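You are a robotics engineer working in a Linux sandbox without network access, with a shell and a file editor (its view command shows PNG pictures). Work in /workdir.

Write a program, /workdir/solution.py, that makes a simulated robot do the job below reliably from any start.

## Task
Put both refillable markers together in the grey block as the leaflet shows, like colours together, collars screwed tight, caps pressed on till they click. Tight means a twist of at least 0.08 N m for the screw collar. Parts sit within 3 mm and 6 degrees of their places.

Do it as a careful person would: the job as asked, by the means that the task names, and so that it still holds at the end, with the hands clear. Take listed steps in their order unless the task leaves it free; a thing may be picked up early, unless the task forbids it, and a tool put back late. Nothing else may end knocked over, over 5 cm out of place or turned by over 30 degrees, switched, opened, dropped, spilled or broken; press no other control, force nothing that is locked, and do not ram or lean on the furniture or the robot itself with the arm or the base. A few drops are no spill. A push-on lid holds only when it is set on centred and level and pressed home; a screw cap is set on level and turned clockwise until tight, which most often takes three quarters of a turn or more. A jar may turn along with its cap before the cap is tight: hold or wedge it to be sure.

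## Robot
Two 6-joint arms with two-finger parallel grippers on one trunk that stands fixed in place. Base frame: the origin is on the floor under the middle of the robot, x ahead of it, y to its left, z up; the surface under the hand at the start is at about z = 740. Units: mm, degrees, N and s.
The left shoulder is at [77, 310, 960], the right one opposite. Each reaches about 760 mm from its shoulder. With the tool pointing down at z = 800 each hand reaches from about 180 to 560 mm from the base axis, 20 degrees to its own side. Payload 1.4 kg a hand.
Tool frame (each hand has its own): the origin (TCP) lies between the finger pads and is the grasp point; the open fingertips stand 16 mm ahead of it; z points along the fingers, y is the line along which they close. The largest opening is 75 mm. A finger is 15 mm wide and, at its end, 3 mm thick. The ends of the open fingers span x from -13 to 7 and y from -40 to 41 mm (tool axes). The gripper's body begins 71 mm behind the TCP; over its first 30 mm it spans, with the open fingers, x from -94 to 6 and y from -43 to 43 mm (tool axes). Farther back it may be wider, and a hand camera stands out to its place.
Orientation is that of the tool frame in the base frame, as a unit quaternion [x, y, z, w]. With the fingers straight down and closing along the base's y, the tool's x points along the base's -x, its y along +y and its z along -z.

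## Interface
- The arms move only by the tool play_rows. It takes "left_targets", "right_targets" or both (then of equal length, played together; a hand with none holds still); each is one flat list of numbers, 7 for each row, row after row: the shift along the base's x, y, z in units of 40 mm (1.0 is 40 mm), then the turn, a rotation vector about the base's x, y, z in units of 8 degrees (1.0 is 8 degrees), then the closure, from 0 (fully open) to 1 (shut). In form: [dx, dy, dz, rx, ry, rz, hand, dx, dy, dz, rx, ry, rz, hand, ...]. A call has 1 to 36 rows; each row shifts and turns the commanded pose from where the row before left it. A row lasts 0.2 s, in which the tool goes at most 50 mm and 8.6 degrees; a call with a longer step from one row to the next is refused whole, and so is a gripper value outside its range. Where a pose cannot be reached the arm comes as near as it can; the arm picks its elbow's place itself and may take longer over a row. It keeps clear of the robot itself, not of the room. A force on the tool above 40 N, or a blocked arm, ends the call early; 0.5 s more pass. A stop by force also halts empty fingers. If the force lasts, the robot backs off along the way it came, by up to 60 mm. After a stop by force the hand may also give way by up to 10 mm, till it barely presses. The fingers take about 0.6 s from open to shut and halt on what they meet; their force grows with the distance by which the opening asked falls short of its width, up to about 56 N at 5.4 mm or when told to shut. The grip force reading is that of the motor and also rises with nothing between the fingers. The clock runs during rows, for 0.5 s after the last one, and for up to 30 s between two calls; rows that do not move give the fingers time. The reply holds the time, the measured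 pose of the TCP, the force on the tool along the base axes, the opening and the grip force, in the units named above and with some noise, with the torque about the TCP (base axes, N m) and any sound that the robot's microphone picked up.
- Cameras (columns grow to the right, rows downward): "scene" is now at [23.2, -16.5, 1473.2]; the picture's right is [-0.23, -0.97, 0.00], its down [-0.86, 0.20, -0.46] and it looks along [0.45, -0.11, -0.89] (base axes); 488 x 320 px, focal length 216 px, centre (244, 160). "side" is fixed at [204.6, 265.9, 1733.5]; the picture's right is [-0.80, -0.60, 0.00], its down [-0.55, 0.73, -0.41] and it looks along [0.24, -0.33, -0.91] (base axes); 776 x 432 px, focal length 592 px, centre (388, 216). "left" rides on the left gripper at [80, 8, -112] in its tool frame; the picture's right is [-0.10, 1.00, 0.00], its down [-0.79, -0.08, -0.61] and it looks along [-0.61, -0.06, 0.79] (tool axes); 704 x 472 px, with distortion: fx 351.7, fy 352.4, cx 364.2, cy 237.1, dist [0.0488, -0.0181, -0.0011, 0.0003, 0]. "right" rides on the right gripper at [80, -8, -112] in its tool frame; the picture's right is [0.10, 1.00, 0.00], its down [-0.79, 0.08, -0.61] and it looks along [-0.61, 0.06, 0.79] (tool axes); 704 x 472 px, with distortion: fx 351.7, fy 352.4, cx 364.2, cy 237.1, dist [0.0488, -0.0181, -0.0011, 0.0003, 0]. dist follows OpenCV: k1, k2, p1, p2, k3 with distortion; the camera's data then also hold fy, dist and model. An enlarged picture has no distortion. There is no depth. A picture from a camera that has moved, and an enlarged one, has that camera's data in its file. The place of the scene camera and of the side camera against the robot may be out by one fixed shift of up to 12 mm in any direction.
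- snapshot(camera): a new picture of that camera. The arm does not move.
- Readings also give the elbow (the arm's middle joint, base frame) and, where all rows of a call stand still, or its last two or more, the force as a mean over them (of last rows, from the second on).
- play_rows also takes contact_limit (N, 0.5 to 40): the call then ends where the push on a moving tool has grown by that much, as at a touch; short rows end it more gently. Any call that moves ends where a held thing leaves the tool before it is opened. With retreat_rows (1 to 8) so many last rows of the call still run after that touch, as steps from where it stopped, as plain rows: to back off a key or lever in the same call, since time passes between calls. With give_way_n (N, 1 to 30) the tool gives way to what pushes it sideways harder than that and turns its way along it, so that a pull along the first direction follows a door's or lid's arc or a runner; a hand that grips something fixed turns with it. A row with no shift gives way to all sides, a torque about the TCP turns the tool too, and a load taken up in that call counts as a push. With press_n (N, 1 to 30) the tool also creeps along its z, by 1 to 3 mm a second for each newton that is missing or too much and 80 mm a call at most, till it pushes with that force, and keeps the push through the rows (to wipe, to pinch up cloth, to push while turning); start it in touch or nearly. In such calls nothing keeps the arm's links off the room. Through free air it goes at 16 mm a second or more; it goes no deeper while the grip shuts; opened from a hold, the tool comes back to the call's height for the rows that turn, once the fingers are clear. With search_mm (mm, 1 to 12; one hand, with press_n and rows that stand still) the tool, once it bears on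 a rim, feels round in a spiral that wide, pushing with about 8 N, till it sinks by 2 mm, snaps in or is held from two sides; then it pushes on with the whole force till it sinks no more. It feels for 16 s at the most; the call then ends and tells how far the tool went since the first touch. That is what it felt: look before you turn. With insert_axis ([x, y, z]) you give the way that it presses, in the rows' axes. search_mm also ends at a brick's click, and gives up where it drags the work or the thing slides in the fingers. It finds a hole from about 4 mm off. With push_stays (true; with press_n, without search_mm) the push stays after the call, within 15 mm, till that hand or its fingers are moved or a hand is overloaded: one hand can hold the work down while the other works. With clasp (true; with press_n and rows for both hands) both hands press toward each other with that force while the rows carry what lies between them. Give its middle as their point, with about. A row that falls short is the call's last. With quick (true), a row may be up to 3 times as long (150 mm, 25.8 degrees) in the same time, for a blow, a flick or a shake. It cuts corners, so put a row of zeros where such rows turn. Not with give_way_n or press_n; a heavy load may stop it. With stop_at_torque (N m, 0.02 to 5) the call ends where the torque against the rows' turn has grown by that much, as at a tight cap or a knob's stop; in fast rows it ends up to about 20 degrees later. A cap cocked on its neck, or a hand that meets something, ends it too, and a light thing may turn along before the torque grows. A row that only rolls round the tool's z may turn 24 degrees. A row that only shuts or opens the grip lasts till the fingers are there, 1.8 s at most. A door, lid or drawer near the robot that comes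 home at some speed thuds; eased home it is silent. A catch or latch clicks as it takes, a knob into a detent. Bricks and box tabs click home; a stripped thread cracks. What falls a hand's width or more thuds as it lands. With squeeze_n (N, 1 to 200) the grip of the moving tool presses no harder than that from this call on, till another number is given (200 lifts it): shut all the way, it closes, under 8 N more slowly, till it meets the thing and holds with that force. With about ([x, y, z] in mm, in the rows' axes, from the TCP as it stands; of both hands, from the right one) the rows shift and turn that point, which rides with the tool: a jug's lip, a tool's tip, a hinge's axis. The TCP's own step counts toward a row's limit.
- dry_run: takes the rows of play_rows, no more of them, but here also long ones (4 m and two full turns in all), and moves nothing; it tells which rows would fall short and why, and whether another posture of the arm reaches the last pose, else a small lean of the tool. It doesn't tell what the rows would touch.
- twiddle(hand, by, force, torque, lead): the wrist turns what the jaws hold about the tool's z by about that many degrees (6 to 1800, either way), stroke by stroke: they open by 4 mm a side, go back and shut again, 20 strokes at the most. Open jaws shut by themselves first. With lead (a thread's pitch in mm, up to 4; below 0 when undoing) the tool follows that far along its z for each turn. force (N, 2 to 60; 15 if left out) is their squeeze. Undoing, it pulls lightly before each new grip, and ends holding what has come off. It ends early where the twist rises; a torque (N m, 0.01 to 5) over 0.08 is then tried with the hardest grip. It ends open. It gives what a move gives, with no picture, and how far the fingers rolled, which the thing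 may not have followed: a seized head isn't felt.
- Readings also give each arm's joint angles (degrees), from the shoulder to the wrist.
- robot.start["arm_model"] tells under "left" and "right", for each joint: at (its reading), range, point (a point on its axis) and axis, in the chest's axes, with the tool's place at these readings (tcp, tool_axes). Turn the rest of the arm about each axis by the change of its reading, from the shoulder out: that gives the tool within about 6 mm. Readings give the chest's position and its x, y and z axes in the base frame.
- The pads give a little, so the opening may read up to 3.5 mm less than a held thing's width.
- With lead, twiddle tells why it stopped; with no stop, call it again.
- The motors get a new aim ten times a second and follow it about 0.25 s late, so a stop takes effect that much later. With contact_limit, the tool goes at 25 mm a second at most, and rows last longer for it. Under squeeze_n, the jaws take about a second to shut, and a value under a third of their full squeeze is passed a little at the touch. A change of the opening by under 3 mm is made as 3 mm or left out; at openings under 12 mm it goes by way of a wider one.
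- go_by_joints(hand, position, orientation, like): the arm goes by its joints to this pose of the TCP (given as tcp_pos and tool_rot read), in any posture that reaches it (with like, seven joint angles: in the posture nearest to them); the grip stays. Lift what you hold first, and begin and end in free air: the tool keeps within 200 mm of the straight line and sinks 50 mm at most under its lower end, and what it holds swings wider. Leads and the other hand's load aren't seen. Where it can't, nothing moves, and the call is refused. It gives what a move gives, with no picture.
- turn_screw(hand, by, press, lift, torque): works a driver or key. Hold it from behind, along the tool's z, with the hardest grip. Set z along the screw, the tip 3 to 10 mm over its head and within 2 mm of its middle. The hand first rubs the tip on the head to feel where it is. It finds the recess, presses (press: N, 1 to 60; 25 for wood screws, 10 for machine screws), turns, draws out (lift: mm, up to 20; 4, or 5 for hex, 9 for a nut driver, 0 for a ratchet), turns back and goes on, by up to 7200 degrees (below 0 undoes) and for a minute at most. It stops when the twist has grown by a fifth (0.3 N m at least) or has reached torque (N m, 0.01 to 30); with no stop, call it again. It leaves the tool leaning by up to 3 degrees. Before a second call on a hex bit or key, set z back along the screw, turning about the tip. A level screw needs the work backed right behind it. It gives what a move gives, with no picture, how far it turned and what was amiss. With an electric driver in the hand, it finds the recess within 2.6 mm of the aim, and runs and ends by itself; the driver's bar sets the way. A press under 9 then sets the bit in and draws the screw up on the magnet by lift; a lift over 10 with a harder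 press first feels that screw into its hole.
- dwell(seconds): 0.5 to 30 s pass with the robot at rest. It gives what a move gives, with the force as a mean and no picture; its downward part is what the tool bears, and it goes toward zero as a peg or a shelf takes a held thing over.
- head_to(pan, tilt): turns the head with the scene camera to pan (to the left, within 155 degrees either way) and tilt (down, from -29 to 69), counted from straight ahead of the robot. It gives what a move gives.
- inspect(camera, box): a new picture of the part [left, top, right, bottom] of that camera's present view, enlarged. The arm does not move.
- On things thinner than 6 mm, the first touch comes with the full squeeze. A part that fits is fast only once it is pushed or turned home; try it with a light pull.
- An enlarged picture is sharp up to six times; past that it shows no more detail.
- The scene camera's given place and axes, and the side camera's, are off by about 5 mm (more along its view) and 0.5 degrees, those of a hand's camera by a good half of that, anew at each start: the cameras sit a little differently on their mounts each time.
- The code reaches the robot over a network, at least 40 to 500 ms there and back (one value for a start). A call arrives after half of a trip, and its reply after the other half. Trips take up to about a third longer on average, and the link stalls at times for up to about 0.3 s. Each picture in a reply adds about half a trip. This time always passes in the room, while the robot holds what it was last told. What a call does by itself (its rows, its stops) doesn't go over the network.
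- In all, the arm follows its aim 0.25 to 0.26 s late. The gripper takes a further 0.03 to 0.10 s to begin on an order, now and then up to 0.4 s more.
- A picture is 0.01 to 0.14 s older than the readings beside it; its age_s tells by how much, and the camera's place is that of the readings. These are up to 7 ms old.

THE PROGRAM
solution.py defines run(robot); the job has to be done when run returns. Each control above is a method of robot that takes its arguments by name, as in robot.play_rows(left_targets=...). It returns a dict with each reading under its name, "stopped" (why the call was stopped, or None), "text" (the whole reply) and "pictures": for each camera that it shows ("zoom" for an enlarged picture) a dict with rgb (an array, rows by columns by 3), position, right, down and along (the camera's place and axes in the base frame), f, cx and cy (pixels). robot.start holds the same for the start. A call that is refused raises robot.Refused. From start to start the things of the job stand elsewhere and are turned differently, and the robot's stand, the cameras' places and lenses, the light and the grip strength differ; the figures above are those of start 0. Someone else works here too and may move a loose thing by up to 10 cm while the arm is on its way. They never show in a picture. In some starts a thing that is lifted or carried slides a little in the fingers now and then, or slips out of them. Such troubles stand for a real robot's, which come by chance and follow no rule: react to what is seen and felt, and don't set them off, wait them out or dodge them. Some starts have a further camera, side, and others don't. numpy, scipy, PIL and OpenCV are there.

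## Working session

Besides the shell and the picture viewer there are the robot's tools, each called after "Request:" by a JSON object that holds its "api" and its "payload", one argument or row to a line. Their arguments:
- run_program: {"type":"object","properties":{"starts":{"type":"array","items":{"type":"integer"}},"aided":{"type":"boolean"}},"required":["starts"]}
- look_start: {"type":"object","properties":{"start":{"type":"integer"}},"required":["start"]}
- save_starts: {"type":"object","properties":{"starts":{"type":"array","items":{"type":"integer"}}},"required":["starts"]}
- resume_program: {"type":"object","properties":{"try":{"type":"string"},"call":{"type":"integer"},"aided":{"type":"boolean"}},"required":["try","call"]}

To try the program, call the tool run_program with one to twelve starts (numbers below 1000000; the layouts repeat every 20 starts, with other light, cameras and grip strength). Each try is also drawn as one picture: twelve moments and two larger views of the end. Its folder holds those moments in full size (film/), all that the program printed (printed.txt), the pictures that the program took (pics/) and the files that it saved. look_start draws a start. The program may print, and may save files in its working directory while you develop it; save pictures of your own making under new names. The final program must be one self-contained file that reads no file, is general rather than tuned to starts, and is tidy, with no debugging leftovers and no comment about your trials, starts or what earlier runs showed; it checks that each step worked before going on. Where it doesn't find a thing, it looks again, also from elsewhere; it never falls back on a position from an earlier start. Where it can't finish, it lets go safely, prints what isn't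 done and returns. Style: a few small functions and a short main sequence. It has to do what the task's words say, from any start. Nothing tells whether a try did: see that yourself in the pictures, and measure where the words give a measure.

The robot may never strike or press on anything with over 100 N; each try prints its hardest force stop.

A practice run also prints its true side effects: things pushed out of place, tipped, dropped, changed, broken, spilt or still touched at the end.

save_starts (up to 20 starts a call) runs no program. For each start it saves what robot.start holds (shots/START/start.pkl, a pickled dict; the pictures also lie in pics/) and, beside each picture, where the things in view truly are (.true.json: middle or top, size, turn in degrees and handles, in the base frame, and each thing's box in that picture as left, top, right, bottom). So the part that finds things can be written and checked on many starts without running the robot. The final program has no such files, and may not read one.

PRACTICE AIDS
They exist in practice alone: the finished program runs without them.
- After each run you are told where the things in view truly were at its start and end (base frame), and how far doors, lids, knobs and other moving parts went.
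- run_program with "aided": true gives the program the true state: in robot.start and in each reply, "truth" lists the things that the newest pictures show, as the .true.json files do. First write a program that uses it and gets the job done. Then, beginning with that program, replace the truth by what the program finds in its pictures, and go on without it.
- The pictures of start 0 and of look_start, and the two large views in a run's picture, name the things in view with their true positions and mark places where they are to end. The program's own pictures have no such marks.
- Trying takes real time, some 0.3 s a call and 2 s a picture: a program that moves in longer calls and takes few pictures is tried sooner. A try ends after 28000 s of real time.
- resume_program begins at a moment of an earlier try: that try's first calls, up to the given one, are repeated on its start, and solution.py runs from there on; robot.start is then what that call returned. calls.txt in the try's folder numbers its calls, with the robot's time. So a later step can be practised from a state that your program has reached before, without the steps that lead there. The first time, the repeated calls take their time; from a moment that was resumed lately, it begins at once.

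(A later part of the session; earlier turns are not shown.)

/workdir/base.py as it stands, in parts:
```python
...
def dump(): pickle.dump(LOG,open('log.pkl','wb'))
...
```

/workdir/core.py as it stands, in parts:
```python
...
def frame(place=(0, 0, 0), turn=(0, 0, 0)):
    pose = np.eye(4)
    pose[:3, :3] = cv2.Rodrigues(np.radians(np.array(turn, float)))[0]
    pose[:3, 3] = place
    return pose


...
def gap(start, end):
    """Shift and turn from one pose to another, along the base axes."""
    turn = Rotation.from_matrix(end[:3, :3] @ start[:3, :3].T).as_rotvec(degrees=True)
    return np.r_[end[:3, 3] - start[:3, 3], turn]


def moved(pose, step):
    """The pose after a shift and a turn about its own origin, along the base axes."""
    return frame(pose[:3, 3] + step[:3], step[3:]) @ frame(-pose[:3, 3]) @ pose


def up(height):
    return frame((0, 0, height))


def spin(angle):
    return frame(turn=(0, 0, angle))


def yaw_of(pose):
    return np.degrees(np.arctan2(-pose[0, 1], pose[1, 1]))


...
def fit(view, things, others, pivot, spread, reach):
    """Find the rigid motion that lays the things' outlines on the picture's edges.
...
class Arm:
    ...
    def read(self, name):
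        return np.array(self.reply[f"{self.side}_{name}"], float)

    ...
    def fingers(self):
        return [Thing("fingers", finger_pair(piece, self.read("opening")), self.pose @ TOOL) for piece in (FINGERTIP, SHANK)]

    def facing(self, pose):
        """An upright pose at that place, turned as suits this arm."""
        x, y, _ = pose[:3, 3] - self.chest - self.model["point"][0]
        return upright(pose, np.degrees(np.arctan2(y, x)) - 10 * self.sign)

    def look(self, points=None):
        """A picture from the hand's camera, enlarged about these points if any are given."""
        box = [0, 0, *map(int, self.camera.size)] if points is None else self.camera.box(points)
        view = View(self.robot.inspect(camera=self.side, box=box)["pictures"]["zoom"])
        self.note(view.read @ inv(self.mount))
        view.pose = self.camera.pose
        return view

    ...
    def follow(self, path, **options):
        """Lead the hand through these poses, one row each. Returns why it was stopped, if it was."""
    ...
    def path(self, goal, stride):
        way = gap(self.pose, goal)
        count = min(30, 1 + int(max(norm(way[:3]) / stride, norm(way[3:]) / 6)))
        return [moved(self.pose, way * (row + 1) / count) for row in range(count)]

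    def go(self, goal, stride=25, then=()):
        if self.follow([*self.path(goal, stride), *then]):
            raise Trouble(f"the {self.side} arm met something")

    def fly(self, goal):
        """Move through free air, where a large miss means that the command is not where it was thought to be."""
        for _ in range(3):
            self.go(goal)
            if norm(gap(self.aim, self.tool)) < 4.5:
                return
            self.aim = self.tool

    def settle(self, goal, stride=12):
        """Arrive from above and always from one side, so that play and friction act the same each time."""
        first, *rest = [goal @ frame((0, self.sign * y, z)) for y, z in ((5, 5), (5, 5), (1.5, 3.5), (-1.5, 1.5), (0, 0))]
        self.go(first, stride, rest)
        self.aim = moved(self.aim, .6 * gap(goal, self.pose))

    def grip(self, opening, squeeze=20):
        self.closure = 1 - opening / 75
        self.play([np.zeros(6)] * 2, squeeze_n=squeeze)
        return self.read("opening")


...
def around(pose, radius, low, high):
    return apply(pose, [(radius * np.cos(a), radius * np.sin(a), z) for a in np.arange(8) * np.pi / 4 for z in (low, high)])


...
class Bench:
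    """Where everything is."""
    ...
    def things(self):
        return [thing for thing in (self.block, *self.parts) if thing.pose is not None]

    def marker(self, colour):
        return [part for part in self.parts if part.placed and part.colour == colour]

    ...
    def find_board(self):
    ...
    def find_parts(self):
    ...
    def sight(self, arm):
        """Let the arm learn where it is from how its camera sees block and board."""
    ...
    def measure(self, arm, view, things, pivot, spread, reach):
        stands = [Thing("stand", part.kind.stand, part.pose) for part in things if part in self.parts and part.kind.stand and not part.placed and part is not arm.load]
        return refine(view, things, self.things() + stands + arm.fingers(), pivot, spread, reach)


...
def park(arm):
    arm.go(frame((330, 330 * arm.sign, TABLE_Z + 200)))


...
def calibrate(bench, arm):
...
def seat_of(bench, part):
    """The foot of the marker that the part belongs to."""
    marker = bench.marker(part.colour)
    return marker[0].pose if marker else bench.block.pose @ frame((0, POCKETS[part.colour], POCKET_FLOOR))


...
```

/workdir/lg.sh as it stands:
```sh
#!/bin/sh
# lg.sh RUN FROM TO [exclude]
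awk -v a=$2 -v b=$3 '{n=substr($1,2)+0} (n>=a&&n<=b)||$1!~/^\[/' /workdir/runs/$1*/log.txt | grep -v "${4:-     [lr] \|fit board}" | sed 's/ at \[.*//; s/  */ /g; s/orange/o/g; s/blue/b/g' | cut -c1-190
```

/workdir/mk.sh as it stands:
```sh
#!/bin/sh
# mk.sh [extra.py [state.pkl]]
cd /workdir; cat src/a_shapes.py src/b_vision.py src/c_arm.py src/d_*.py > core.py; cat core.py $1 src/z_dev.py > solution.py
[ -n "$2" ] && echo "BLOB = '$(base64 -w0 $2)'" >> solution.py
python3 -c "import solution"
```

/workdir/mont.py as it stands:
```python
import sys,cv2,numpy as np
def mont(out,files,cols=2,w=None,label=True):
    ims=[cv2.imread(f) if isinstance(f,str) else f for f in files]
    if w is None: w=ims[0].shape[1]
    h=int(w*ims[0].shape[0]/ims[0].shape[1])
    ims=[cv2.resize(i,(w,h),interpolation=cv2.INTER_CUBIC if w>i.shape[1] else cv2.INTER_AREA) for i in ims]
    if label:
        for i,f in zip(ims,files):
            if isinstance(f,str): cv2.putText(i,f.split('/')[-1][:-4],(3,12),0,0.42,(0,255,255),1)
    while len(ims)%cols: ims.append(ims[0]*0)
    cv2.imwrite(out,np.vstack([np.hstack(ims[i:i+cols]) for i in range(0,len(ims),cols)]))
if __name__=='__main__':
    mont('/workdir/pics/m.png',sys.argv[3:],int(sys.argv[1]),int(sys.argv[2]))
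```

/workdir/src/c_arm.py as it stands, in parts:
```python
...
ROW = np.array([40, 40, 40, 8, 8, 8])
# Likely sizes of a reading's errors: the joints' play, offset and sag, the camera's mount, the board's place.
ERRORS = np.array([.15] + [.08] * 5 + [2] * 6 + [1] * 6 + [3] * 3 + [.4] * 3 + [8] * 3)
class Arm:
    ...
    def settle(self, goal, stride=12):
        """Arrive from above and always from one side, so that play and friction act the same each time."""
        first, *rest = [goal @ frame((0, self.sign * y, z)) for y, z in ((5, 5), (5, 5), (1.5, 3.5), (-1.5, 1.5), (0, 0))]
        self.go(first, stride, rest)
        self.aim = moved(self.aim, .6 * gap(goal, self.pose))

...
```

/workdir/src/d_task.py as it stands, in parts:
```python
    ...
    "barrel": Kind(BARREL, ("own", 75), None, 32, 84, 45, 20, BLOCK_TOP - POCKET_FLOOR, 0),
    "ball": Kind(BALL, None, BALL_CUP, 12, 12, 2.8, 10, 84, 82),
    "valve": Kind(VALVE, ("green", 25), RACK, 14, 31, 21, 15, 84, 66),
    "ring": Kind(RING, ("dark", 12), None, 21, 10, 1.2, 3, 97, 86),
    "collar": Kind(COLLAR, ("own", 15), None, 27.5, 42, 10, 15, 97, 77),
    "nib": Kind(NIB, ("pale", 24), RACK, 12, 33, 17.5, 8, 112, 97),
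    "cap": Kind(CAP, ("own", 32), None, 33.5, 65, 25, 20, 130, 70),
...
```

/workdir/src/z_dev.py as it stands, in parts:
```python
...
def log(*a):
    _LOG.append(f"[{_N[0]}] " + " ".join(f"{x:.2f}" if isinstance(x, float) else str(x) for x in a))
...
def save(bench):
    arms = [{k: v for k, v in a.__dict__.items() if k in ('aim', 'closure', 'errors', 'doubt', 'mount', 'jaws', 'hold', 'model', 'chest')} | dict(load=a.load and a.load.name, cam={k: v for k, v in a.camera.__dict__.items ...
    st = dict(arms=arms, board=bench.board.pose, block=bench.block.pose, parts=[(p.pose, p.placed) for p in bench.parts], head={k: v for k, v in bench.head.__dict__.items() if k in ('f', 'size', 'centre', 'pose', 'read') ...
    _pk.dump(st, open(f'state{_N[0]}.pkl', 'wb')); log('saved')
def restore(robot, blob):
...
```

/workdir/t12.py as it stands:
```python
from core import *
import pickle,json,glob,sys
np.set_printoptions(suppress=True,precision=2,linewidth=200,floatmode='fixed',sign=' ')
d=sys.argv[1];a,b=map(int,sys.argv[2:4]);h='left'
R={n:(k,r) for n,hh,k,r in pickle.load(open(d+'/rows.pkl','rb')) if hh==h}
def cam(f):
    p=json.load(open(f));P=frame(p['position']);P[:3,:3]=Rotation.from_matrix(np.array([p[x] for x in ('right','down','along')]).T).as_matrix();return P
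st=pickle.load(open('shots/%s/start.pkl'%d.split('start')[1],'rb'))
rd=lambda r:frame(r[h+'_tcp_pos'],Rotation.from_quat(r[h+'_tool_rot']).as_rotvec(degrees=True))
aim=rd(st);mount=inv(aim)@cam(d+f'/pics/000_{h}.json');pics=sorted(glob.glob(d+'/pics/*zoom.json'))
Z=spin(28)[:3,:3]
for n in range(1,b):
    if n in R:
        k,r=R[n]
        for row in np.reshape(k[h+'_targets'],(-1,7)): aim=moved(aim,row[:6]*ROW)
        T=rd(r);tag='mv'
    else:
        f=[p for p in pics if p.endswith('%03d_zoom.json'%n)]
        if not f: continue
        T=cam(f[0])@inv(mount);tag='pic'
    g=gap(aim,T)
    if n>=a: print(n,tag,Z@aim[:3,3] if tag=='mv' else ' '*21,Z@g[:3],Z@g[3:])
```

View /workdir/pics/m.png

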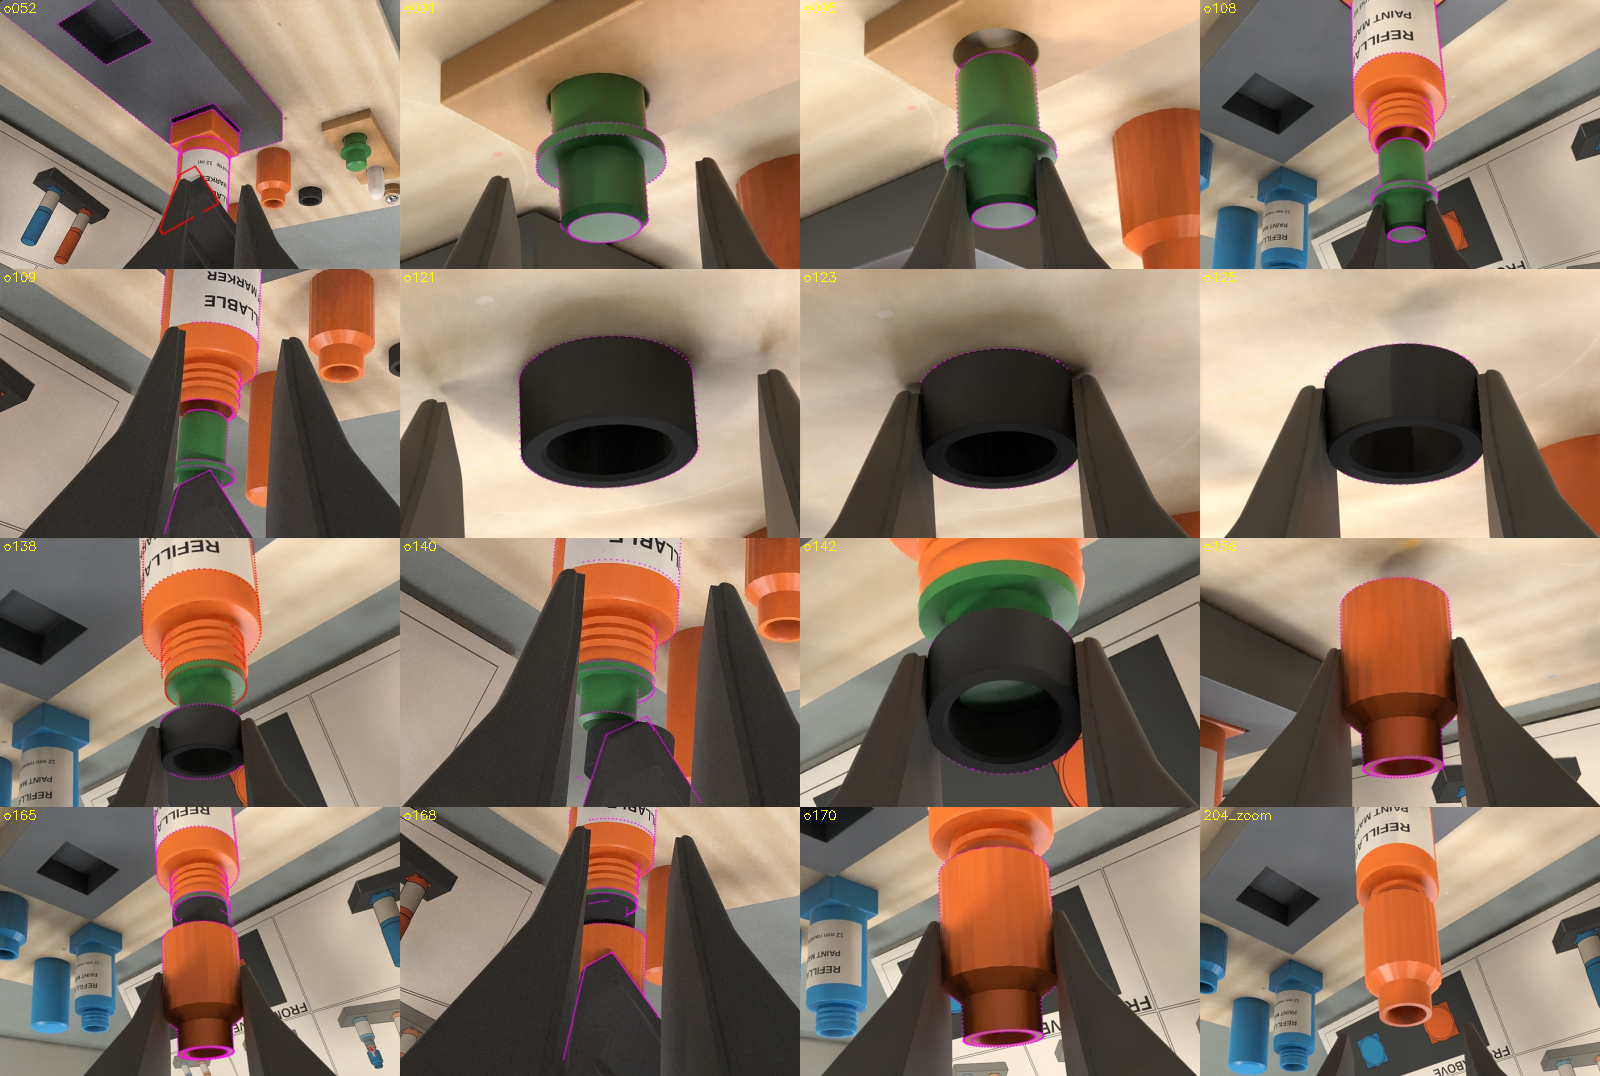

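```bash
cd /workdir && cat > ov.py <<'E'
import sys,glob,os
from mont import mont
d=glob.glob(f'/workdir/runs/{sys.argv[1]}*')[0];cols,w=int(sys.argv[2]),int(sys.argv[3]);fs=[]
for a in sys.argv[4:]:
    if ':' in a: d=glob.glob(f'/workdir/runs/{a[:-1]}*')[0];continue
    lo,hi=(a.split('-')*2)[:2];fs+=[f for n in range(int(lo),int(hi)+1) if os.path.exists(f:=f'{d}/o{n:03d}.jpg')]
mont('/workdir/pics/m.png',fs,cols,w)
E
python3 ov.py 013 3 500 77-86
```

```text
(no output)
```

View /workdir/pics/m.png

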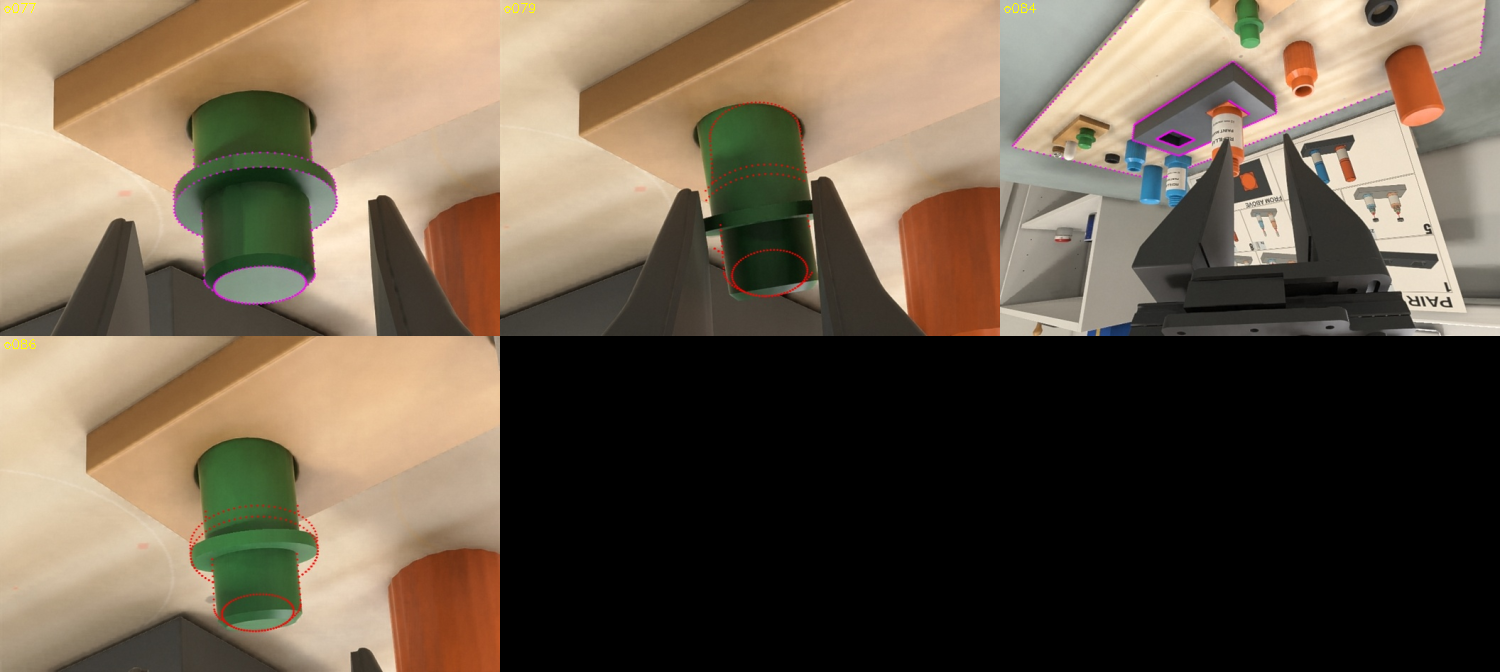

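```bash
cd /workdir && cat > src/x1.py <<'E'

def run(robot):
    global DRAW
    DRAW = False
    bench = Bench(robot)
    for arm in bench.arms:
        park(arm)
    bench.find_board()
    bench.find_parts()
    arm = bench.arms[0]
    calibrate(bench, arm)
    def true():
        v = arm.look()
        M, q = fit(v, [bench.board, bench.block], bench.things() + arm.fingers(), v.pose, np.array([2, 2, 2, .5, .5, .5]), 8)
        return inv(M) @ arm.pose
    arm.closure = .6
    spot = arm.facing(bench.block.pose @ frame((-75, 50, 0)))
    arm.fly(spot @ up(100)); arm.fly(spot @ up(8)); bench.sight(arm)
    for z in (3, 0, -2, -4, -7):
        arm.go(spot @ up(z)); print('touch', z, round(gap(spot, true())[2], 2), arm.read('wrist_force')[2], end='; ')
    arm.fly(spot @ up(100))
    home = arm.facing(bench.block.pose @ frame((0, 45, 105)))
    arm.fly(home); arm.settle(home); bench.sight(arm)
    rng = np.random.default_rng(1); out = []
    pats = dict(A=[(5,5),(5,5),(1.5,3.5),(-1.5,1.5),(0,0)], B=[(5,5),(5,5),(2.5,3),(0.5,1),(-1.5,-1),(-1.5,-1),(0,0)],
        C=[(5,5),(5,5),(3,3),(1.5,2),(0,1),(-1,0),(-1.5,-1),(0,0)], D=[(5,5),(5,5),(3,3),(1,1),(-1.5,-1)])
    for i in range(9):
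        for name, pat in pats.items():
            t = moved(home, np.r_[rng.normal(0, .7, 3), 0, 0, 0])
            arm.closure = .6
            arm.follow([t @ frame((0, y, z)) for y, z in pat]); a = (inv(t) @ true())[:3, 3]
            if i % 2: arm.grip(14); b = (inv(t) @ true())[:3, 3]
            else: arm.follow([t @ frame((0, pat[-1][0], z)) for z in (-2, -4)]); b = (inv(t @ up(-4)) @ true())[:3, 3]
            out.append((name, a, b - a))
    import pickle; pickle.dump(out, open('out.pkl', 'wb'))
E
./mk.sh src/x1.py
cat > t13.py <<'E'
import numpy as np,pickle,sys
np.set_printoptions(suppress=True,precision=2,linewidth=200,floatmode='fixed',sign=' ')
for d in sys.argv[1:]:
  O=pickle.load(open(d+'/out.pkl','rb'))
  for n in dict.fromkeys(o[0] for o in O):
    A=np.array([o[1:] for o in O if o[0]==n])
    print(n,'at',A[:,0].mean(0),A[:,0].std(0),'grip',A[1::2,1].mean(0),A[1::2,1].std(0),'down',A[::2,1].mean(0),A[::2,1].std(0))
E
```

```text
(no output)
```

Request:
{"api": "run_program", "payload": {
  "starts": [3,25]
}}

```text
start 3: the program ran to its end; ended at 202 s after 174 calls; force stops 0; side effects: none; picture: runs/014_start3/film.png
truly, at the start (base frame, mm): marker barrel middle [610.0, 135.0, 792.0], turned -90.0 degrees; mixing ball middle [470.0, 230.0, 760.0], turned -90.0 degrees; paint valve middle [470.0, 130.0, 765.0], turned -90.0 degrees; foam ring middle [535.0, 205.0, 755.0], turned -90.0 degrees; felt nib middle [470.0, 180.0, 767.0], turned -90.0 degrees; marker barrel middle [610.0, -135.0, 792.0], turned -90.0 degrees; mixing ball middle [470.0, -230.0, 760.0], turned -90.0 degrees; paint valve middle [470.0, -130.0, 765.0], turned -90.0 degrees; foam ring middle [535.0, -205.0, 755.0], turned -90.0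 degrees; felt nib middle [470.0, -180.0, 767.0], turned -90.0 degrees; screw collar middle [537.0, 135.0, 771.0], turned -90.0 degrees; marker cap middle [610.0, 210.0, 782.0], turned -90.0 degrees; screw collar middle [537.0, -135.0, 771.0], turned -90.0 degrees; marker cap middle [610.0, -210.0, 782.0], turned -90.0 degrees
truly, at the end (base frame, mm): marker barrel middle [610.0, 135.0, 792.0], turned -90.0 degrees; mixing ball middle [470.0, 230.0, 760.0], turned -90.0 degrees; paint valve middle [470.0, 130.0, 765.0], turned -90.0 degrees; foam ring middle [535.0, 205.0, 755.0], turned -90.0 degrees; felt nib middle [470.0, 180.0, 767.0], turned -90.0 degrees; marker barrel middle [610.0, -135.0, 792.0], turned -90.0 degrees; mixing ball middle [470.0, -230.0, 760.0], turned -90.0 degrees; paint valve middle [470.0, -130.0, 765.0], turned -90.0 degrees; foam ring middle [535.0, -205.0, 755.0], turned -90.0 degrees; felt nib middle [470.0, -180.0, 767.0], turned -90.0 degrees; screw collar middle [537.0, 135.0, 771.0], turned -90.0 degrees; marker cap middle [610.0, 210.0, 782.0], turned -90.0 degrees; screw collar middle [537.0, -135.0, 771.0], turned -90.0 degrees; marker cap middle [610.0, -210.0, 782.0], turned -90.0 degrees; filling block middle [540.0, 0.0, 762.0], turned -90.0 degrees; marker ware board middle [540.0, 0.0, 749.0], turned -90.0 degrees
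touch 3 3.04 -0.2; touch 0 1.12 1.1; touch -2 0.32 2.4; touch -4 0.34 6.6; touch -7 0.3 11.4;

start 25: the program ran to its end; ended at 221 s after 174 calls; force stops 0; side effects: none; picture: runs/014_start25/film.png
truly, at the start (base frame, mm): marker barrel middle [610.0, 135.0, 792.0], turned -90.0 degrees; mixing ball middle [470.0, 230.0, 760.0], turned -90.0 degrees; paint valve middle [470.0, 130.0, 765.0], turned -90.0 degrees; foam ring middle [535.0, 205.0, 755.0], turned -90.0 degrees; felt nib middle [470.0, 180.0, 767.0], turned -90.0 degrees; marker barrel middle [610.0, -135.0, 792.0], turned -90.0 degrees; mixing ball middle [470.0, -230.0, 760.0], turned -90.0 degrees; paint valve middle [470.0, -130.0, 765.0], turned -90.0 degrees; foam ring middle [535.0, -205.0, 755.0], turned -90.0 degrees; felt nib middle [470.0, -180.0, 767.0], turned -90.0 degrees; screw collar middle [537.0, 135.0, 771.0], turned -90.0 degrees; marker cap middle [610.0, 210.0, 782.0], turned -90.0 degrees; screw collar middle [537.0, -135.0, 771.0], turned -90.0 degrees; marker cap middle [610.0, -210.0, 782.0], turned -90.0 degrees; filling block middle [540.0, 0.0, 762.0], turned -90.0 degrees; marker ware board middle [540.0, 0.0, 749.0], turned -90.0 degrees
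truly, at the end (base frame, mm): marker barrel middle [610.0, 135.0, 792.0], turned -90.0 degrees; mixing ball middle [470.0, 230.0, 760.0], turned -90.0 degrees; paint valve middle [470.0, 130.0, 765.0], turned -90.0 degrees; foam ring middle [535.0, 205.0, 755.0], turned -90.0 degrees; felt nib middle [470.0, 180.0, 767.0], turned -90.0 degrees; marker barrel middle [610.0, -135.0, 792.0], turned -90.0 degrees; mixing ball middle [470.0, -230.0, 760.0], turned -90.0 degrees; paint valve middle [470.0, -130.0, 765.0], turned -90.0 degrees; foam ring middle [535.0, -205.0, 755.0], turned -90.0 degrees; felt nib middle [470.0, -180.0, 767.0], turned -90.0 degrees; screw collar middle [537.0, 135.0, 771.0], turned -90.0 degrees; marker cap middle [610.0, 210.0, 782.0], turned -90.0 degrees; screw collar middle [537.0, -135.0, 771.0], turned -90.0 degrees; marker cap middle [610.0, -210.0, 782.0], turned -90.0 degrees; filling block middle [540.0, 0.0, 762.0], turned -90.0 degrees; marker ware board middle [540.0, 0.0, 749.0], turned -90.0 degrees
touch 3 5.05 1.1; touch 0 1.96 1.2; touch -2 0.02 4.2; touch -4 0.04 7.6; touch -7 -0.01 10.9;
```

```bash
cd /workdir && python3 t13.py runs/014_*
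```

```text
A at [ 0.19  0.93 -0.26] [ 1.36  0.66  1.29] grip [ 0.65  0.10  0.31] [ 0.47  0.09  0.69] down [ 0.66  0.12  1.76] [ 0.63  0.12  1.22]
B at [ 1.02  0.37  0.08] [ 1.39  0.66  1.07] grip [ 0.08  0.18 -0.22] [ 0.38  0.19  1.00] down [ 0.16  0.03  1.38] [ 0.38  0.07  0.95]
C at [ 1.00  0.30 -0.04] [ 1.04  0.56  0.78] grip [ 0.09  0.09  0.21] [ 0.52  0.17  0.46] down [ 0.22  0.04  1.33] [ 0.41  0.08  0.53]
D at [ 0.78  0.34 -0.91] [ 1.24  0.62  1.06] grip [ 0.89 -0.36  0.33] [ 0.35  0.28  1.09] down [ 0.50 -0.42  2.04] [ 0.64  0.31  1.21]
A at [ 0.49  0.16 -0.85] [ 0.86  0.43  0.62] grip [ 0.52  0.16  0.26] [ 0.17  0.10  0.48] down [ 0.44  0.07  1.07] [ 0.24  0.05  0.89]
B at [ 1.40 -0.60 -0.95] [ 1.02  0.43  0.52] grip [ 0.19  0.04  0.26] [ 0.31  0.07  0.39] down [ 0.08  0.00  1.65] [ 0.24  0.04  0.53]
C at [ 1.15 -0.45 -1.11] [ 0.91  0.25  0.51] grip [ 0.09  0.24 -0.08] [ 0.58  0.18  1.04] down [ 0.06  0.01  1.82] [ 0.12  0.02  0.51]
D at [ 1.15 -0.71 -1.64] [ 0.79  0.38  0.59] grip [ 0.76  0.04  0.49] [ 0.16  0.24  0.70] down [-0.09 -0.30  1.52] [ 0.39  0.25  0.52]
```

```bash
cd /workdir && python3 - <<'E'
import numpy as np,pickle
np.set_printoptions(suppress=True,precision=1,linewidth=250,floatmode='fixed',sign=' ')
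O=pickle.load(open('runs/014_start3/out.pkl','rb'));print(np.array([o[1] for o in O]).T)
E
python3 t12.py runs/014_start3 1 175 | grep mv | awk 'NR<14||NR%8==0'
```

```text
[[-0.6 -0.3  0.0  0.4 -0.7  0.3  0.2 -0.1 -0.1  0.6  0.2  0.4  0.3  1.8  1.2  1.0  0.1  1.1  1.1  1.3  0.9  1.7  1.1  1.2  1.5  2.0  1.4  2.4  1.1  3.0  2.8  1.7  1.9  2.5  2.4  2.2]
 [ 0.6 -0.1 -0.2  0.0  1.0 -0.2 -0.6 -0.8  0.3 -0.7 -0.8 -0.6  0.1 -0.1 -0.5 -0.8 -0.3 -1.2 -0.7 -0.8 -0.4 -0.5 -0.8 -1.2 -0.3 -1.4 -0.2 -0.4  0.4 -0.3 -0.0 -0.5  0.1 -0.9 -0.3 -1.3]
 [-0.0 -1.6 -1.3 -0.5 -1.0 -0.8 -1.7 -2.2 -0.3 -1.3 -0.4 -1.9 -0.7  0.0 -1.2 -1.6 -1.7 -1.7 -1.0 -1.6 -1.5 -1.0 -1.1 -1.8 -0.2 -0.8 -1.3 -0.9 -1.8 -0.3 -0.1 -2.6 -0.5 -1.0 -1.8 -1.7]]
1 mv [ 133.36  444.66  957.50] [-0.42 -0.91 -0.20] [-0.17 -0.15 -0.06]
8 mv [ 158.38  310.73  866.91] [ 0.47  0.36  0.09] [ 0.19 -0.10 -0.46]
10 mv [ 390.99  300.87  908.69] [-0.73  1.43  0.61] [ 0.01  0.05  0.09]
12 mv [ 396.64  314.75  866.73] [ 0.09  0.51 -0.93] [-0.02  0.20  0.25]
14 mv [ 385.66  266.42  865.81] [ 0.24  0.83 -0.71] [-0.04  0.26  0.14]
15 mv [ 385.49  266.43  774.37] [ 0.27 -0.39  1.53] [-0.04  0.25  0.14]
17 mv [ 385.92  264.36  768.72] [ 0.05 -0.01  0.58] [-0.03  0.09  0.04]
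19 mv [ 385.93  264.36  765.73] [ 0.57  0.49  0.77] [-0.02 -0.02  0.05]
21 mv [ 385.93  264.36  763.73] [ 0.35  0.27  1.47] [-0.01 -0.13  0.06]
23 mv [ 385.93  264.36  761.74] [ 1.01  0.51  3.16] [ 0.00 -0.24  0.07]
25 mv [ 385.94  264.36  758.75] [ 2.50  0.05  5.45] [-0.08 -0.50  0.02]
27 mv [ 385.86  264.36  865.49] [-0.82  0.05 -1.09] [ 0.00  0.08 -0.06]
28 mv [ 454.44  294.40  870.76] [-0.40 -0.65 -0.26] [ 0.04 -0.33 -0.11]
33 mv [ 454.59  295.29  866.99] [-0.23  0.20  0.61] [-0.16  0.06  0.01]
49 mv [ 454.23  294.34  870.42] [-0.31  0.70 -0.42] [-0.14  0.18 -0.10]
65 mv [ 453.56  292.64  866.64] [ 0.25 -0.16 -0.04] [-0.20  0.17  0.11]
81 mv [ 454.85  293.49  870.88] [ 0.89  0.25  0.22] [-0.20  0.17  0.10]
97 mv [ 454.72  295.41  866.99] [ 0.99 -0.33  1.21] [-0.12  0.04 -0.13]
113 mv [ 454.58  294.86  870.07] [ 1.45 -0.17 -0.87] [-0.02  0.08 -0.06]
129 mv [ 453.89  294.88  866.94] [ 1.91 -0.20  1.06] [-0.22 -0.09 -0.15]
145 mv [ 454.97  295.38  870.31] [ 1.94 -0.22 -0.21] [-0.20  0.16  0.10]
161 mv [ 454.54  294.65  865.76] [ 2.21 -0.03  0.94] [-0.27  0.05 -0.02]
```

```bash
cd /workdir && python3 - <<'E'
s=open('src/c_arm.py').read()
s=s.replace("for y, z in ((5, 5), (5, 5), (1.5, 3.5), (-1.5, 1.5), (0, 0))]","for y, z in ARRIVAL]").replace(".6 * gap(goal, self.pose)",".45 * gap(goal, self.pose)")
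s=s.replace("# Likely sizes","ARRIVAL = [(5, 5), (5, 5), (3, 3), (1.5, 2), (0, 1), (-1, 0), (-1.5, -.7), (0, 0)]\n# Likely sizes")
open('src/c_arm.py','w').write(s)
s=open('src/d_task.py').read()
s=s.replace("12, 12, 2.8, 10","12, 12, 3.3, 10").replace("14, 31, 21, 15","14, 31, 22.6, 15").replace("21, 10, 1.2, 3","21, 10, 1.8, 3").replace("33, 17.5, 8","33, 18, 8")
open('src/d_task.py','w').write(s)
E
./mk.sh
```

```text
(no output)
```

Request:
{"api": "run_program", "payload": {
  "starts": [25],
  "aided": true
}}

```text
start 25: the program ran to its end; ended at 252 s after 162 calls; force stops 0; side effects: none; picture: runs/015_start25/film.png
truly, at the start (base frame, mm): marker barrel middle [610.0, 135.0, 792.0], turned -90.0 degrees; mixing ball middle [470.0, 230.0, 760.0], turned -90.0 degrees; paint valve middle [470.0, 130.0, 765.0], turned -90.0 degrees; foam ring middle [535.0, 205.0, 755.0], turned -90.0 degrees; felt nib middle [470.0, 180.0, 767.0], turned -90.0 degrees; marker barrel middle [610.0, -135.0, 792.0], turned -90.0 degrees; mixing ball middle [470.0, -230.0, 760.0], turned -90.0 degrees; paint valve middle [470.0, -130.0, 765.0], turned -90.0 degrees; foam ring middle [535.0, -205.0, 755.0], turned -90.0 degrees; felt nib middle [470.0, -180.0, 767.0], turned -90.0 degrees; screw collar middle [537.0, 135.0, 771.0], turned -90.0 degrees; marker cap middle [610.0, 210.0, 782.0], turned -90.0 degrees; screw collar middle [537.0, -135.0, 771.0], turned -90.0 degrees; marker cap middle [610.0, -210.0, 782.0], turned -90.0 degrees; filling block middle [540.0, 0.0, 762.0], turned -90.0 degrees; marker ware board middle [540.0, 0.0, 749.0], turned -90.0 degrees
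truly, at the end (base frame, mm): marker barrel middle [540.0, 45.0, 801.0], turned -89.0 degrees; mixing ball middle [541.0, 44.0, 781.0], turned -103.0 degrees; paint valve middle [540.0, 45.0, 840.0], turned -96.0 degrees; foam ring middle [540.0, 46.0, 850.0], turned -108.0 degrees; felt nib middle [470.0, 180.0, 767.0], turned -90.0 degrees; marker barrel middle [610.0, -135.0, 792.0], turned -90.0 degrees; mixing ball middle [470.0, -230.0, 760.0], turned -90.0 degrees; paint valve middle [470.0, -130.0, 765.0], turned -90.0 degrees; foam ring middle [535.0, -205.0, 755.0], turned -90.0 degrees; felt nib middle [470.0, -180.0, 767.0], turned -90.0 degrees; screw collar middle [540.0, 45.0, 859.0], turned -99.0 degrees; marker cap middle [610.0, 210.0, 782.0], turned -90.0 degrees; screw collar middle [537.0, -135.0, 771.0], turned -90.0 degrees; marker cap middle [610.0, -210.0, 782.0], turned -90.0 degrees; filling block middle [540.0, 0.0, 762.0], turned -90.0 degrees; marker ware board middle [540.0, 0.0, 749.0], turned -90.0 degrees
```

```bash
cd /workdir; ./lg.sh 015 0 999 | grep "line\|down\|saved\|ring\|Trouble"
```

```text
[35] line o barrel [ 0.41 -2.35 -3.03 -0.49 -0.3 0.15]
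[38] line o barrel [ 1.93 -1.27 0.38 -0.2 -0.16 0.08]
[41] line o barrel [ 0.71 -1.2 -0.34 -0.19 -0.11 0.15]
[44] line o barrel [-0.45 -0.95 -0.87 0.24 0.2 -0.33]
[47] line o barrel [-0.03 -0.3 -0.3 0.1 0.04 -0.21]
[49] down o barrel [ 0.48 -0.28 0.38 -0.17 -0.14 -0.65]
[49] saved
[52] saved
[66] line o ball [-0.66 -1.83 -4.97 -0.24 0.45 -0.05]
[68] line o ball [ 1.13 -2.27 0.6 -0.35 0.17 0.02]
[70] line o ball [-1.5 -0.66 -2.45 0.18 0.2 0.07]
[72] line o ball [ 0.76 0.37 0.47 0.08 -0. 0.08]
[74] line o ball [-0.3 -0.7 1.51 -0.45 -0.19 0.09]
[76] down o ball [ 1.14 0.76 82.54 -0.21 0.06 -18.36]
[76] saved
[79] saved
[97] line o valve [-0.42 0.15 -4.07 0.14 0. -0.01]
[99] line o valve [ 0. -0.48 -0.27 0.25 -0.08 0.01]
[101] down o valve [-0.55 0.77 68.01 0.24 0.19 -5.57]
[101] saved
[104] saved
[109] fit o_ring q 0.74 d [ 0.27 -0.15 -0.55 -0.01 -0.02 0. ]
[109] pick o ring [ -0.54 0.25 -22.1 ]
[111] fit o_ring q 0.79 d [ 0.11 -0.14 -0.51 0. -0.03 0. ]
[111] pick o ring [ 0.42 -1.03 -1.91]
[113] fit o_ring q 0.81 d [ 0.07 -0.39 0.14 0.01 -0.03 0. ]
[113] pick o ring [0.94 0.21 0.12]
[115] fit o_ring q 0.71 d [0. 0.1 0.07 0.14 0.26 0. ]
[117] fit o_ring q 0.57 d [ 0. -0.54 0.03 0.4 -0.15 -0. ]
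[122] fit o_ring q 0.80 d [ 0. 0.06 0.1 -0.17 0.68 0. ]
[122] line o ring [ 0.34 -1.79 -4.09 -1.49 -0.63 0.08]
[124] fit o_ring q 0.81 d [ 0. -0.11 -0.1 0.6 -0.89 -0. ]
[124] line o ring [-0.7 -0.06 1.81 0.38 0.61 -0.09]
[126] fit o_ring q 0.75 d [ 0. 0.09 0.09 -0.05 0.95 0. ]
[126] line o ring [ 0.35 -0.58 0.94 -0.69 -0.82 0.03]
[128] fit o_ring q 0.90 d [-0. 0.44 -0.09 -0.62 -0.23 0. ]
[128] down o ring [ -0.63 1.73 86.33 -0.52 0.09 -16.72]
[128] saved
[131] saved
[149] line o collar [-0.3 -2.3 -2.89 -0.45 0.13 -0.17]
[151] line o collar [-0.85 -0.21 -0.32 0.07 0.09 -0.11]
[153] line o collar [ 1.46 -0.51 1.85 0.05 -0.02 -0.15]
[155] line o collar [-1.82 -0.5 -2.95 0.29 0.36 -0.12]
[157] line o collar [-0.09 -0.3 -1.27 0.08 0.01 0.01]
[159] down o collar [ 0.35 1.32 79.04 -0.17 -0.11 -8.97]
[159] saved
[162] saved
```

```bash
cd /workdir && cat > src/x2.py <<'E'

def truth(name):
    t = [r for r in _ROWS if r[1] == 'truth'][-1][3]
    return [{k: v for k, v in x.items() if 'box' not in k and 'size' not in k} for x in t if name in x['name']][:1]

def collar_height(bench, arm, part):
    mouth = seat_of(bench, part) @ up(84)
    view = arm.look(around(mouth, 26, -45, 42))
    bench.measure(arm, view, bench.marker(part.colour)[:1], mouth, [2, 2, 1, 1, 1, .01], 3)
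    bench.measure(arm, view, [part], mouth, [2, 2, 2, 1, 1, .01], 3)
    g = gap(np.eye(4), inv(seat_of(bench, part)) @ part.pose)
    log('collar', g, 'barrel', gap(bench.block.pose @ frame((0, 45, 9)), seat_of(bench, part)), truth('collar'))
    return g[2]

def run(robot):
    bench = restore(robot, BLOB); arm = bench.arms[0]; part = arm.load
    arm.load = None; part.placed = True
    for stroke in range(9):
        arm.grip(41)
        h = collar_height(bench, arm, part)
        centre = arm.facing(part.pose @ up(10)) @ spin(10)
        arm.go(centre @ spin(38))
        arm.grip(0, 15)
        why = arm.follow([centre @ frame((0, 0, -1.5 - 3 * a / 360), (0, 0, 38 - a)) for a in np.linspace(0, 76, 14)], stop_at_torque=.2)
        log('stroke', why, yaw_of(arm.pose), arm.read('moment'), arm.read('wrist_force'), gap(centre, arm.pose))
        if why: break
    arm.grip(41); collar_height(bench, arm, part); save(bench)
E
./mk.sh src/x2.py runs/015_start25/state159.pkl; python3 -c "
import pickle;print([r for r in pickle.load(open('/workdir/runs/015_start25/rows.pkl','rb')) if r[1]=='truth'][-1][3][0])"
```

```text
{'name': 'marker barrel', 'centre': [540.0, 45.0, 801.0], 'size': [32.0, 32.0, 84.0], 'yaw': -89.0, 'tilt': 0, 'foot_top_z': [759.0, 843.0]}
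```

Request:
{"api": "resume_program", "payload": {
  "try": "015_start25",
  "call": 159,
  "aided": true
}}

```text
start 25: the program ran to its end; ended at 359 s after 47 calls; force stops 0; side effects: none; picture: runs/016_start25/film.png
truly, at the start (base frame, mm): marker barrel middle [610.0, 135.0, 792.0], turned -90.0 degrees; mixing ball middle [470.0, 230.0, 760.0], turned -90.0 degrees; paint valve middle [470.0, 130.0, 765.0], turned -90.0 degrees; foam ring middle [535.0, 205.0, 755.0], turned -90.0 degrees; felt nib middle [470.0, 180.0, 767.0], turned -90.0 degrees; marker barrel middle [610.0, -135.0, 792.0], turned -90.0 degrees; mixing ball middle [470.0, -230.0, 760.0], turned -90.0 degrees; paint valve middle [470.0, -130.0, 765.0], turned -90.0 degrees; foam ring middle [535.0, -205.0, 755.0], turned -90.0 degrees; felt nib middle [470.0, -180.0, 767.0], turned -90.0 degrees; screw collar middle [537.0, 135.0, 771.0], turned -90.0 degrees; marker cap middle [610.0, 210.0, 782.0], turned -90.0 degrees; screw collar middle [537.0, -135.0, 771.0], turned -90.0 degrees; marker cap middle [610.0, -210.0, 782.0], turned -90.0 degrees; filling block middle [540.0, 0.0, 762.0], turned -90.0 degrees; marker ware board middle [540.0, 0.0, 749.0], turned -90.0 degrees
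truly, at the end (base frame, mm): marker barrel middle [540.0, 45.0, 801.0], turned -92.0 degrees; mixing ball middle [540.0, 44.0, 781.0], turned -97.0 degrees; paint valve middle [541.0, 45.0, 840.0], turned -99.0 degrees; foam ring middle [541.0, 46.0, 850.0], turned -113.0 degrees; felt nib middle [470.0, 180.0, 767.0], turned -90.0 degrees; marker barrel middle [610.0, -135.0, 792.0], turned -90.0 degrees; mixing ball middle [470.0, -230.0, 760.0], turned -90.0 degrees; paint valve middle [470.0, -130.0, 765.0], turned -90.0 degrees; foam ring middle [535.0, -205.0, 755.0], turned -90.0 degrees; felt nib middle [470.0, -180.0, 767.0], turned -90.0 degrees; screw collar middle [540.0, 45.0, 854.0], turned -49.0 degrees; marker cap middle [610.0, 210.0, 782.0], turned -90.0 degrees; screw collar middle [537.0, -135.0, 771.0], turned -90.0 degrees; marker cap middle [610.0, -210.0, 782.0], turned -90.0 degrees; filling block middle [540.0, 0.0, 762.0], turned -90.0 degrees; marker ware board middle [540.0, 0.0, 749.0], turned -90.0 degrees
```

```bash
cd /workdir; ./lg.sh 016 0 999 "fit \|     l [2-9] "| cut -c1-250
```

```text
[161] collar [-0.17 0.1 79.3 0.85 0.6 -8.86] barrel [ 0.38 0.32 -0.44 -0.73 -0.36 0. ] [{'name': 'screw collar', 'centre': [540.0, 45.0, 859.0], 'yaw': -99.0, 'tilt': 0, 'foot_top_z': [838.0
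[164] l 14 [ 2.4 10. -2. 1.1 -0.8 -76. ] {'stop_at_torque': 0.2} t 258.30 F [-5.3, 1.0, 0.2] M [-0.05, -0.02, 0.02] op 26.70 13.40 
[164] stroke None -65.95 [-0.05 -0.02 0.02] [-5.3 1. 0.2] [ -0.36 -2.34 -1.08 -0.44 -0.52 -37.87]
[166] collar [ 0.1 -0.19 78.32 0.94 0.48 -8.85] barrel [ 0.12 -1.44 -0.16 -0.95 -0.35 0. ] [{'name': 'screw collar', 'centre': [540.0, 45.0, 858.0], 'yaw': -173.0, 'tilt': 0, 'foot_top_z': [
[167] l 13 [ -2.4 -11.7 1.3 -1.4 0.9 75.8] t 264.30 F [1.8, -1.0, -0.2] M [-0.04, 0.03, -0.09] op 40.60 0.00 
[169] l 14 [ 2.4 10. -2. 1.1 -0.8 -76. ] {'stop_at_torque': 0.2} t 270.40 F [-6.2, 0.8, 0.1] M [-0.09, -0.02, 0.03] op 27.00 13.50 
[169] stroke None -66.25 [-0.09 -0.02 0.03] [-6.2 0.8 0.1] [ 0.27 -1.74 -1.28 -0.65 -0.05 -38. ]
[171] collar [ 0.05 -0.11 77.79 0.56 0.21 -8.85] barrel [ 0.07 -1.12 0.34 -0.66 -0.18 0. ] [{'name': 'screw collar', 'centre': [540.0, 45.0, 858.0], 'yaw': 112.0, 'tilt': 0, 'foot_top_z': [8
[172] l 13 [ -2.3 -10. 2. -1.1 1.2 76. ] t 276.70 F [-3.7, 3.6, 0.3] M [0.0, -0.01, -0.03] op 41.20 0.00 
[174] l 14 [ 2.4 10. -2. 1.1 -0.8 -76. ] {'stop_at_torque': 0.2} t 282.80 F [-7.3, 2.1, -0.3] M [0.0, -0.04, 0.1] op 26.70 9.20 
[174] stroke None -66.01 [ 0. -0.04 0.1 ] [-7.3 2.1 -0.3] [ -0.26 -0.48 -1.48 -0.08 -0.12 -37.77]
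[176] collar [ 0.03 -0.03 77.2 0.49 0.13 -8.85] barrel [-0.73 -1.44 -0.12 -0.58 -0.13 0. ] [{'name': 'screw collar', 'centre': [540.0, 45.0, 857.0], 'yaw': 38.0, 'tilt': 0, 'foot_top_z': [83
[177] l 13 [ -3.2 -10.3 0.9 -1.1 0.7 75.9] t 288.50 F [-3.8, 2.7, -0.9] M [-0.01, 0.02, -0.03] op 40.60 0.00 
[179] l 14 [ 2.4 10. -2. 1.1 -0.8 -76. ] {'stop_at_torque': 0.2} t 294.80 F [-6.5, 2.6, 0.2] M [0.0, -0.07, 0.1] op 27.00 14.40 
[179] stroke None -66.04 [ 0. -0.07 0.1 ] [-6.5 2.6 0.2] [ -0.55 -0.54 -2.85 0.11 0.18 -37.72]
[181] collar [ 0.02 0.07 76.64 0.12 -0.12 -8.85] barrel [-0.52 -0.61 -0.03 -0.14 0.09 0. ] [{'name': 'screw collar', 'centre': [540.0, 46.0, 857.0], 'yaw': -35.0, 'tilt': 0, 'foot_top_z': [8
[182] l 13 [-1.9 -9.7 1.5 -1. 0.7 76. ] t 301.10 F [-6.5, 4.6, 0.0] M [-0.07, -0.02, -0.07] op 41.20 0.00 
[184] l 14 [ 2.4 10. -2. 1.1 -0.8 -76. ] {'stop_at_torque': 0.2} t 307.40 F [-4.9, 1.9, 0.0] M [-0.06, -0.06, 0.04] op 26.40 13.90 
[184] stroke None -66.02 [-0.06 -0.06 0.04] [-4.9 1.9 0. ] [ 0.24 -2.93 -0.78 -0. -0.28 -37.77]
[186] collar [ 0.06 -0.06 75.9 0.59 0.27 -8.85] barrel [ 0.02 -1.49 0.09 -0.61 -0.16 0. ] [{'name': 'screw collar', 'centre': [540.0, 45.0, 856.0], 'yaw': -111.0, 'tilt': 0, 'foot_top_z': [8
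[187] l 13 [ -2.2 -10.4 1.4 -1.3 0.8 75.9] t 313.70 F [-4.5, 2.1, -0.7] M [0.02, -0.08, -0.06] op 41.50 0.10 
[189] l 14 [ 2.4 10. -2. 1.1 -0.8 -76. ] {'stop_at_torque': 0.2} t 319.80 F [-2.6, 1.2, -0.6] M [-0.04, -0.06, 0.09] op 27.00 13.70 
[189] stroke None -66.03 [-0.04 -0.06 0.09] [-2.6 1.2 -0.6] [ -0.79 -0.64 -2.16 -0.05 -0.01 -37.75]
[191] collar [ 0.01 0.04 75.37 0.33 0.03 -8.85] barrel [-0.15 -0.55 -0.01 -0.37 -0.04 0. ] [{'name': 'screw collar', 'centre': [540.0, 45.0, 855.0], 'yaw': 174.0, 'tilt': 0, 'foot_top_z': [8
[192] l 13 [-2.5 -9.3 1.4 -1.1 0.8 76. ] t 325.60 F [-4.4, 2.8, -0.1] M [-0.02, -0.04, -0.05] op 41.20 0.10 
[194] l 14 [ 2.4 10. -2. 1.1 -0.8 -76. ] {'stop_at_torque': 0.2} t 331.80 F [-5.4, 1.6, -0.2] M [-0.05, -0.04, 0.09] op 26.40 13.90 
[194] stroke None -65.97 [-0.05 -0.04 0.09] [-5.4 1.6 -0.2] [ -0.45 -1.56 -1.52 0. -0.25 -37.75]
[196] collar [ 0.1 -0.09 74.62 0.7 0.23 -8.85] barrel [-0.1 -1.26 -0.23 -0.73 -0.19 0. ] [{'name': 'screw collar', 'centre': [540.0, 45.0, 855.0], 'yaw': 100.0, 'tilt': 0, 'foot_top_z': [834
[197] l 13 [ -2.5 -10.4 1. -1.4 0.7 75.9] t 337.60 F [-4.1, 2.7, -0.6] M [-0.03, 0.0, -0.04] op 41.50 0.10 
[199] l 14 [ 2.4 10. -2. 1.1 -0.8 -76. ] {'stop_at_torque': 0.2} t 343.60 F [-6.3, 2.6, 0.3] M [0.01, -0.05, 0.08] op 27.00 12.80 
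[199] stroke None -65.76 [ 0.01 -0.05 0.08] [-6.3 2.6 0.3] [ -0.85 -2.97 -0.85 -0.08 -0.34 -37.51]
[201] collar [ 0.06 -0.01 73.96 1.07 0.55 -8.85] barrel [-0.14 -2.21 0.01 -0.99 -0.37 0. ] [{'name': 'screw collar', 'centre': [540.0, 45.0, 854.0], 'yaw': 25.0, 'tilt': 0, 'foot_top_z': [83
[202] l 13 [ -2.7 -10.5 1.6 -1.3 0.8 75.9] t 350.40 F [-4.7, 2.9, -0.3] M [-0.04, -0.01, -0.03] op 41.20 0.00 
[204] l 14 [ 2.4 10. -2. 1.1 -0.8 -76. ] {'stop_at_torque': 0.2} t 356.50 F [-6.4, 2.7, -0.4] M [0.03, -0.03, 0.03] op 26.40 12.40 
[204] stroke None -65.91 [ 0.03 -0.03 0.03] [-6.4 2.7 -0.4] [ -1.23 -0.39 -2.75 0.31 0.05 -37.59]
[206] collar [ 0.08 -0.08 73.36 0.81 0.33 -8.85] barrel [-0.03 -1.41 0.03 -0.78 -0.22 0. ] [{'name': 'screw collar', 'centre': [540.0, 45.0, 854.0], 'yaw': -49.0, 'tilt': 0, 'foot_top_z': [8
[206] saved
```

```bash
cd /workdir && tail -2 runs/016_start25/calls.txt; python3 - <<'E'
s=open('/workdir/src/x2.py').read()
s=s.replace("part = arm.load\n","part = bench.parts[8]\n").replace("        if why: break\n","").replace("[{k: v for k, v in x.items() if 'box' not in k and 'size' not in k} for","[(x['yaw'], x['tilt'], x['centre']) for").replace("h = collar_height(bench, arm, part)","h = collar_height(bench, arm, part); save(bench)").replace("range(9)","range(8)")
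open('/workdir/src/x2.py','w').write(s)
E
./mk.sh src/x2.py runs/016_start25/state206.pkl
```

```text
205 358.0 s play_rows
206 358.4 s inspect
```

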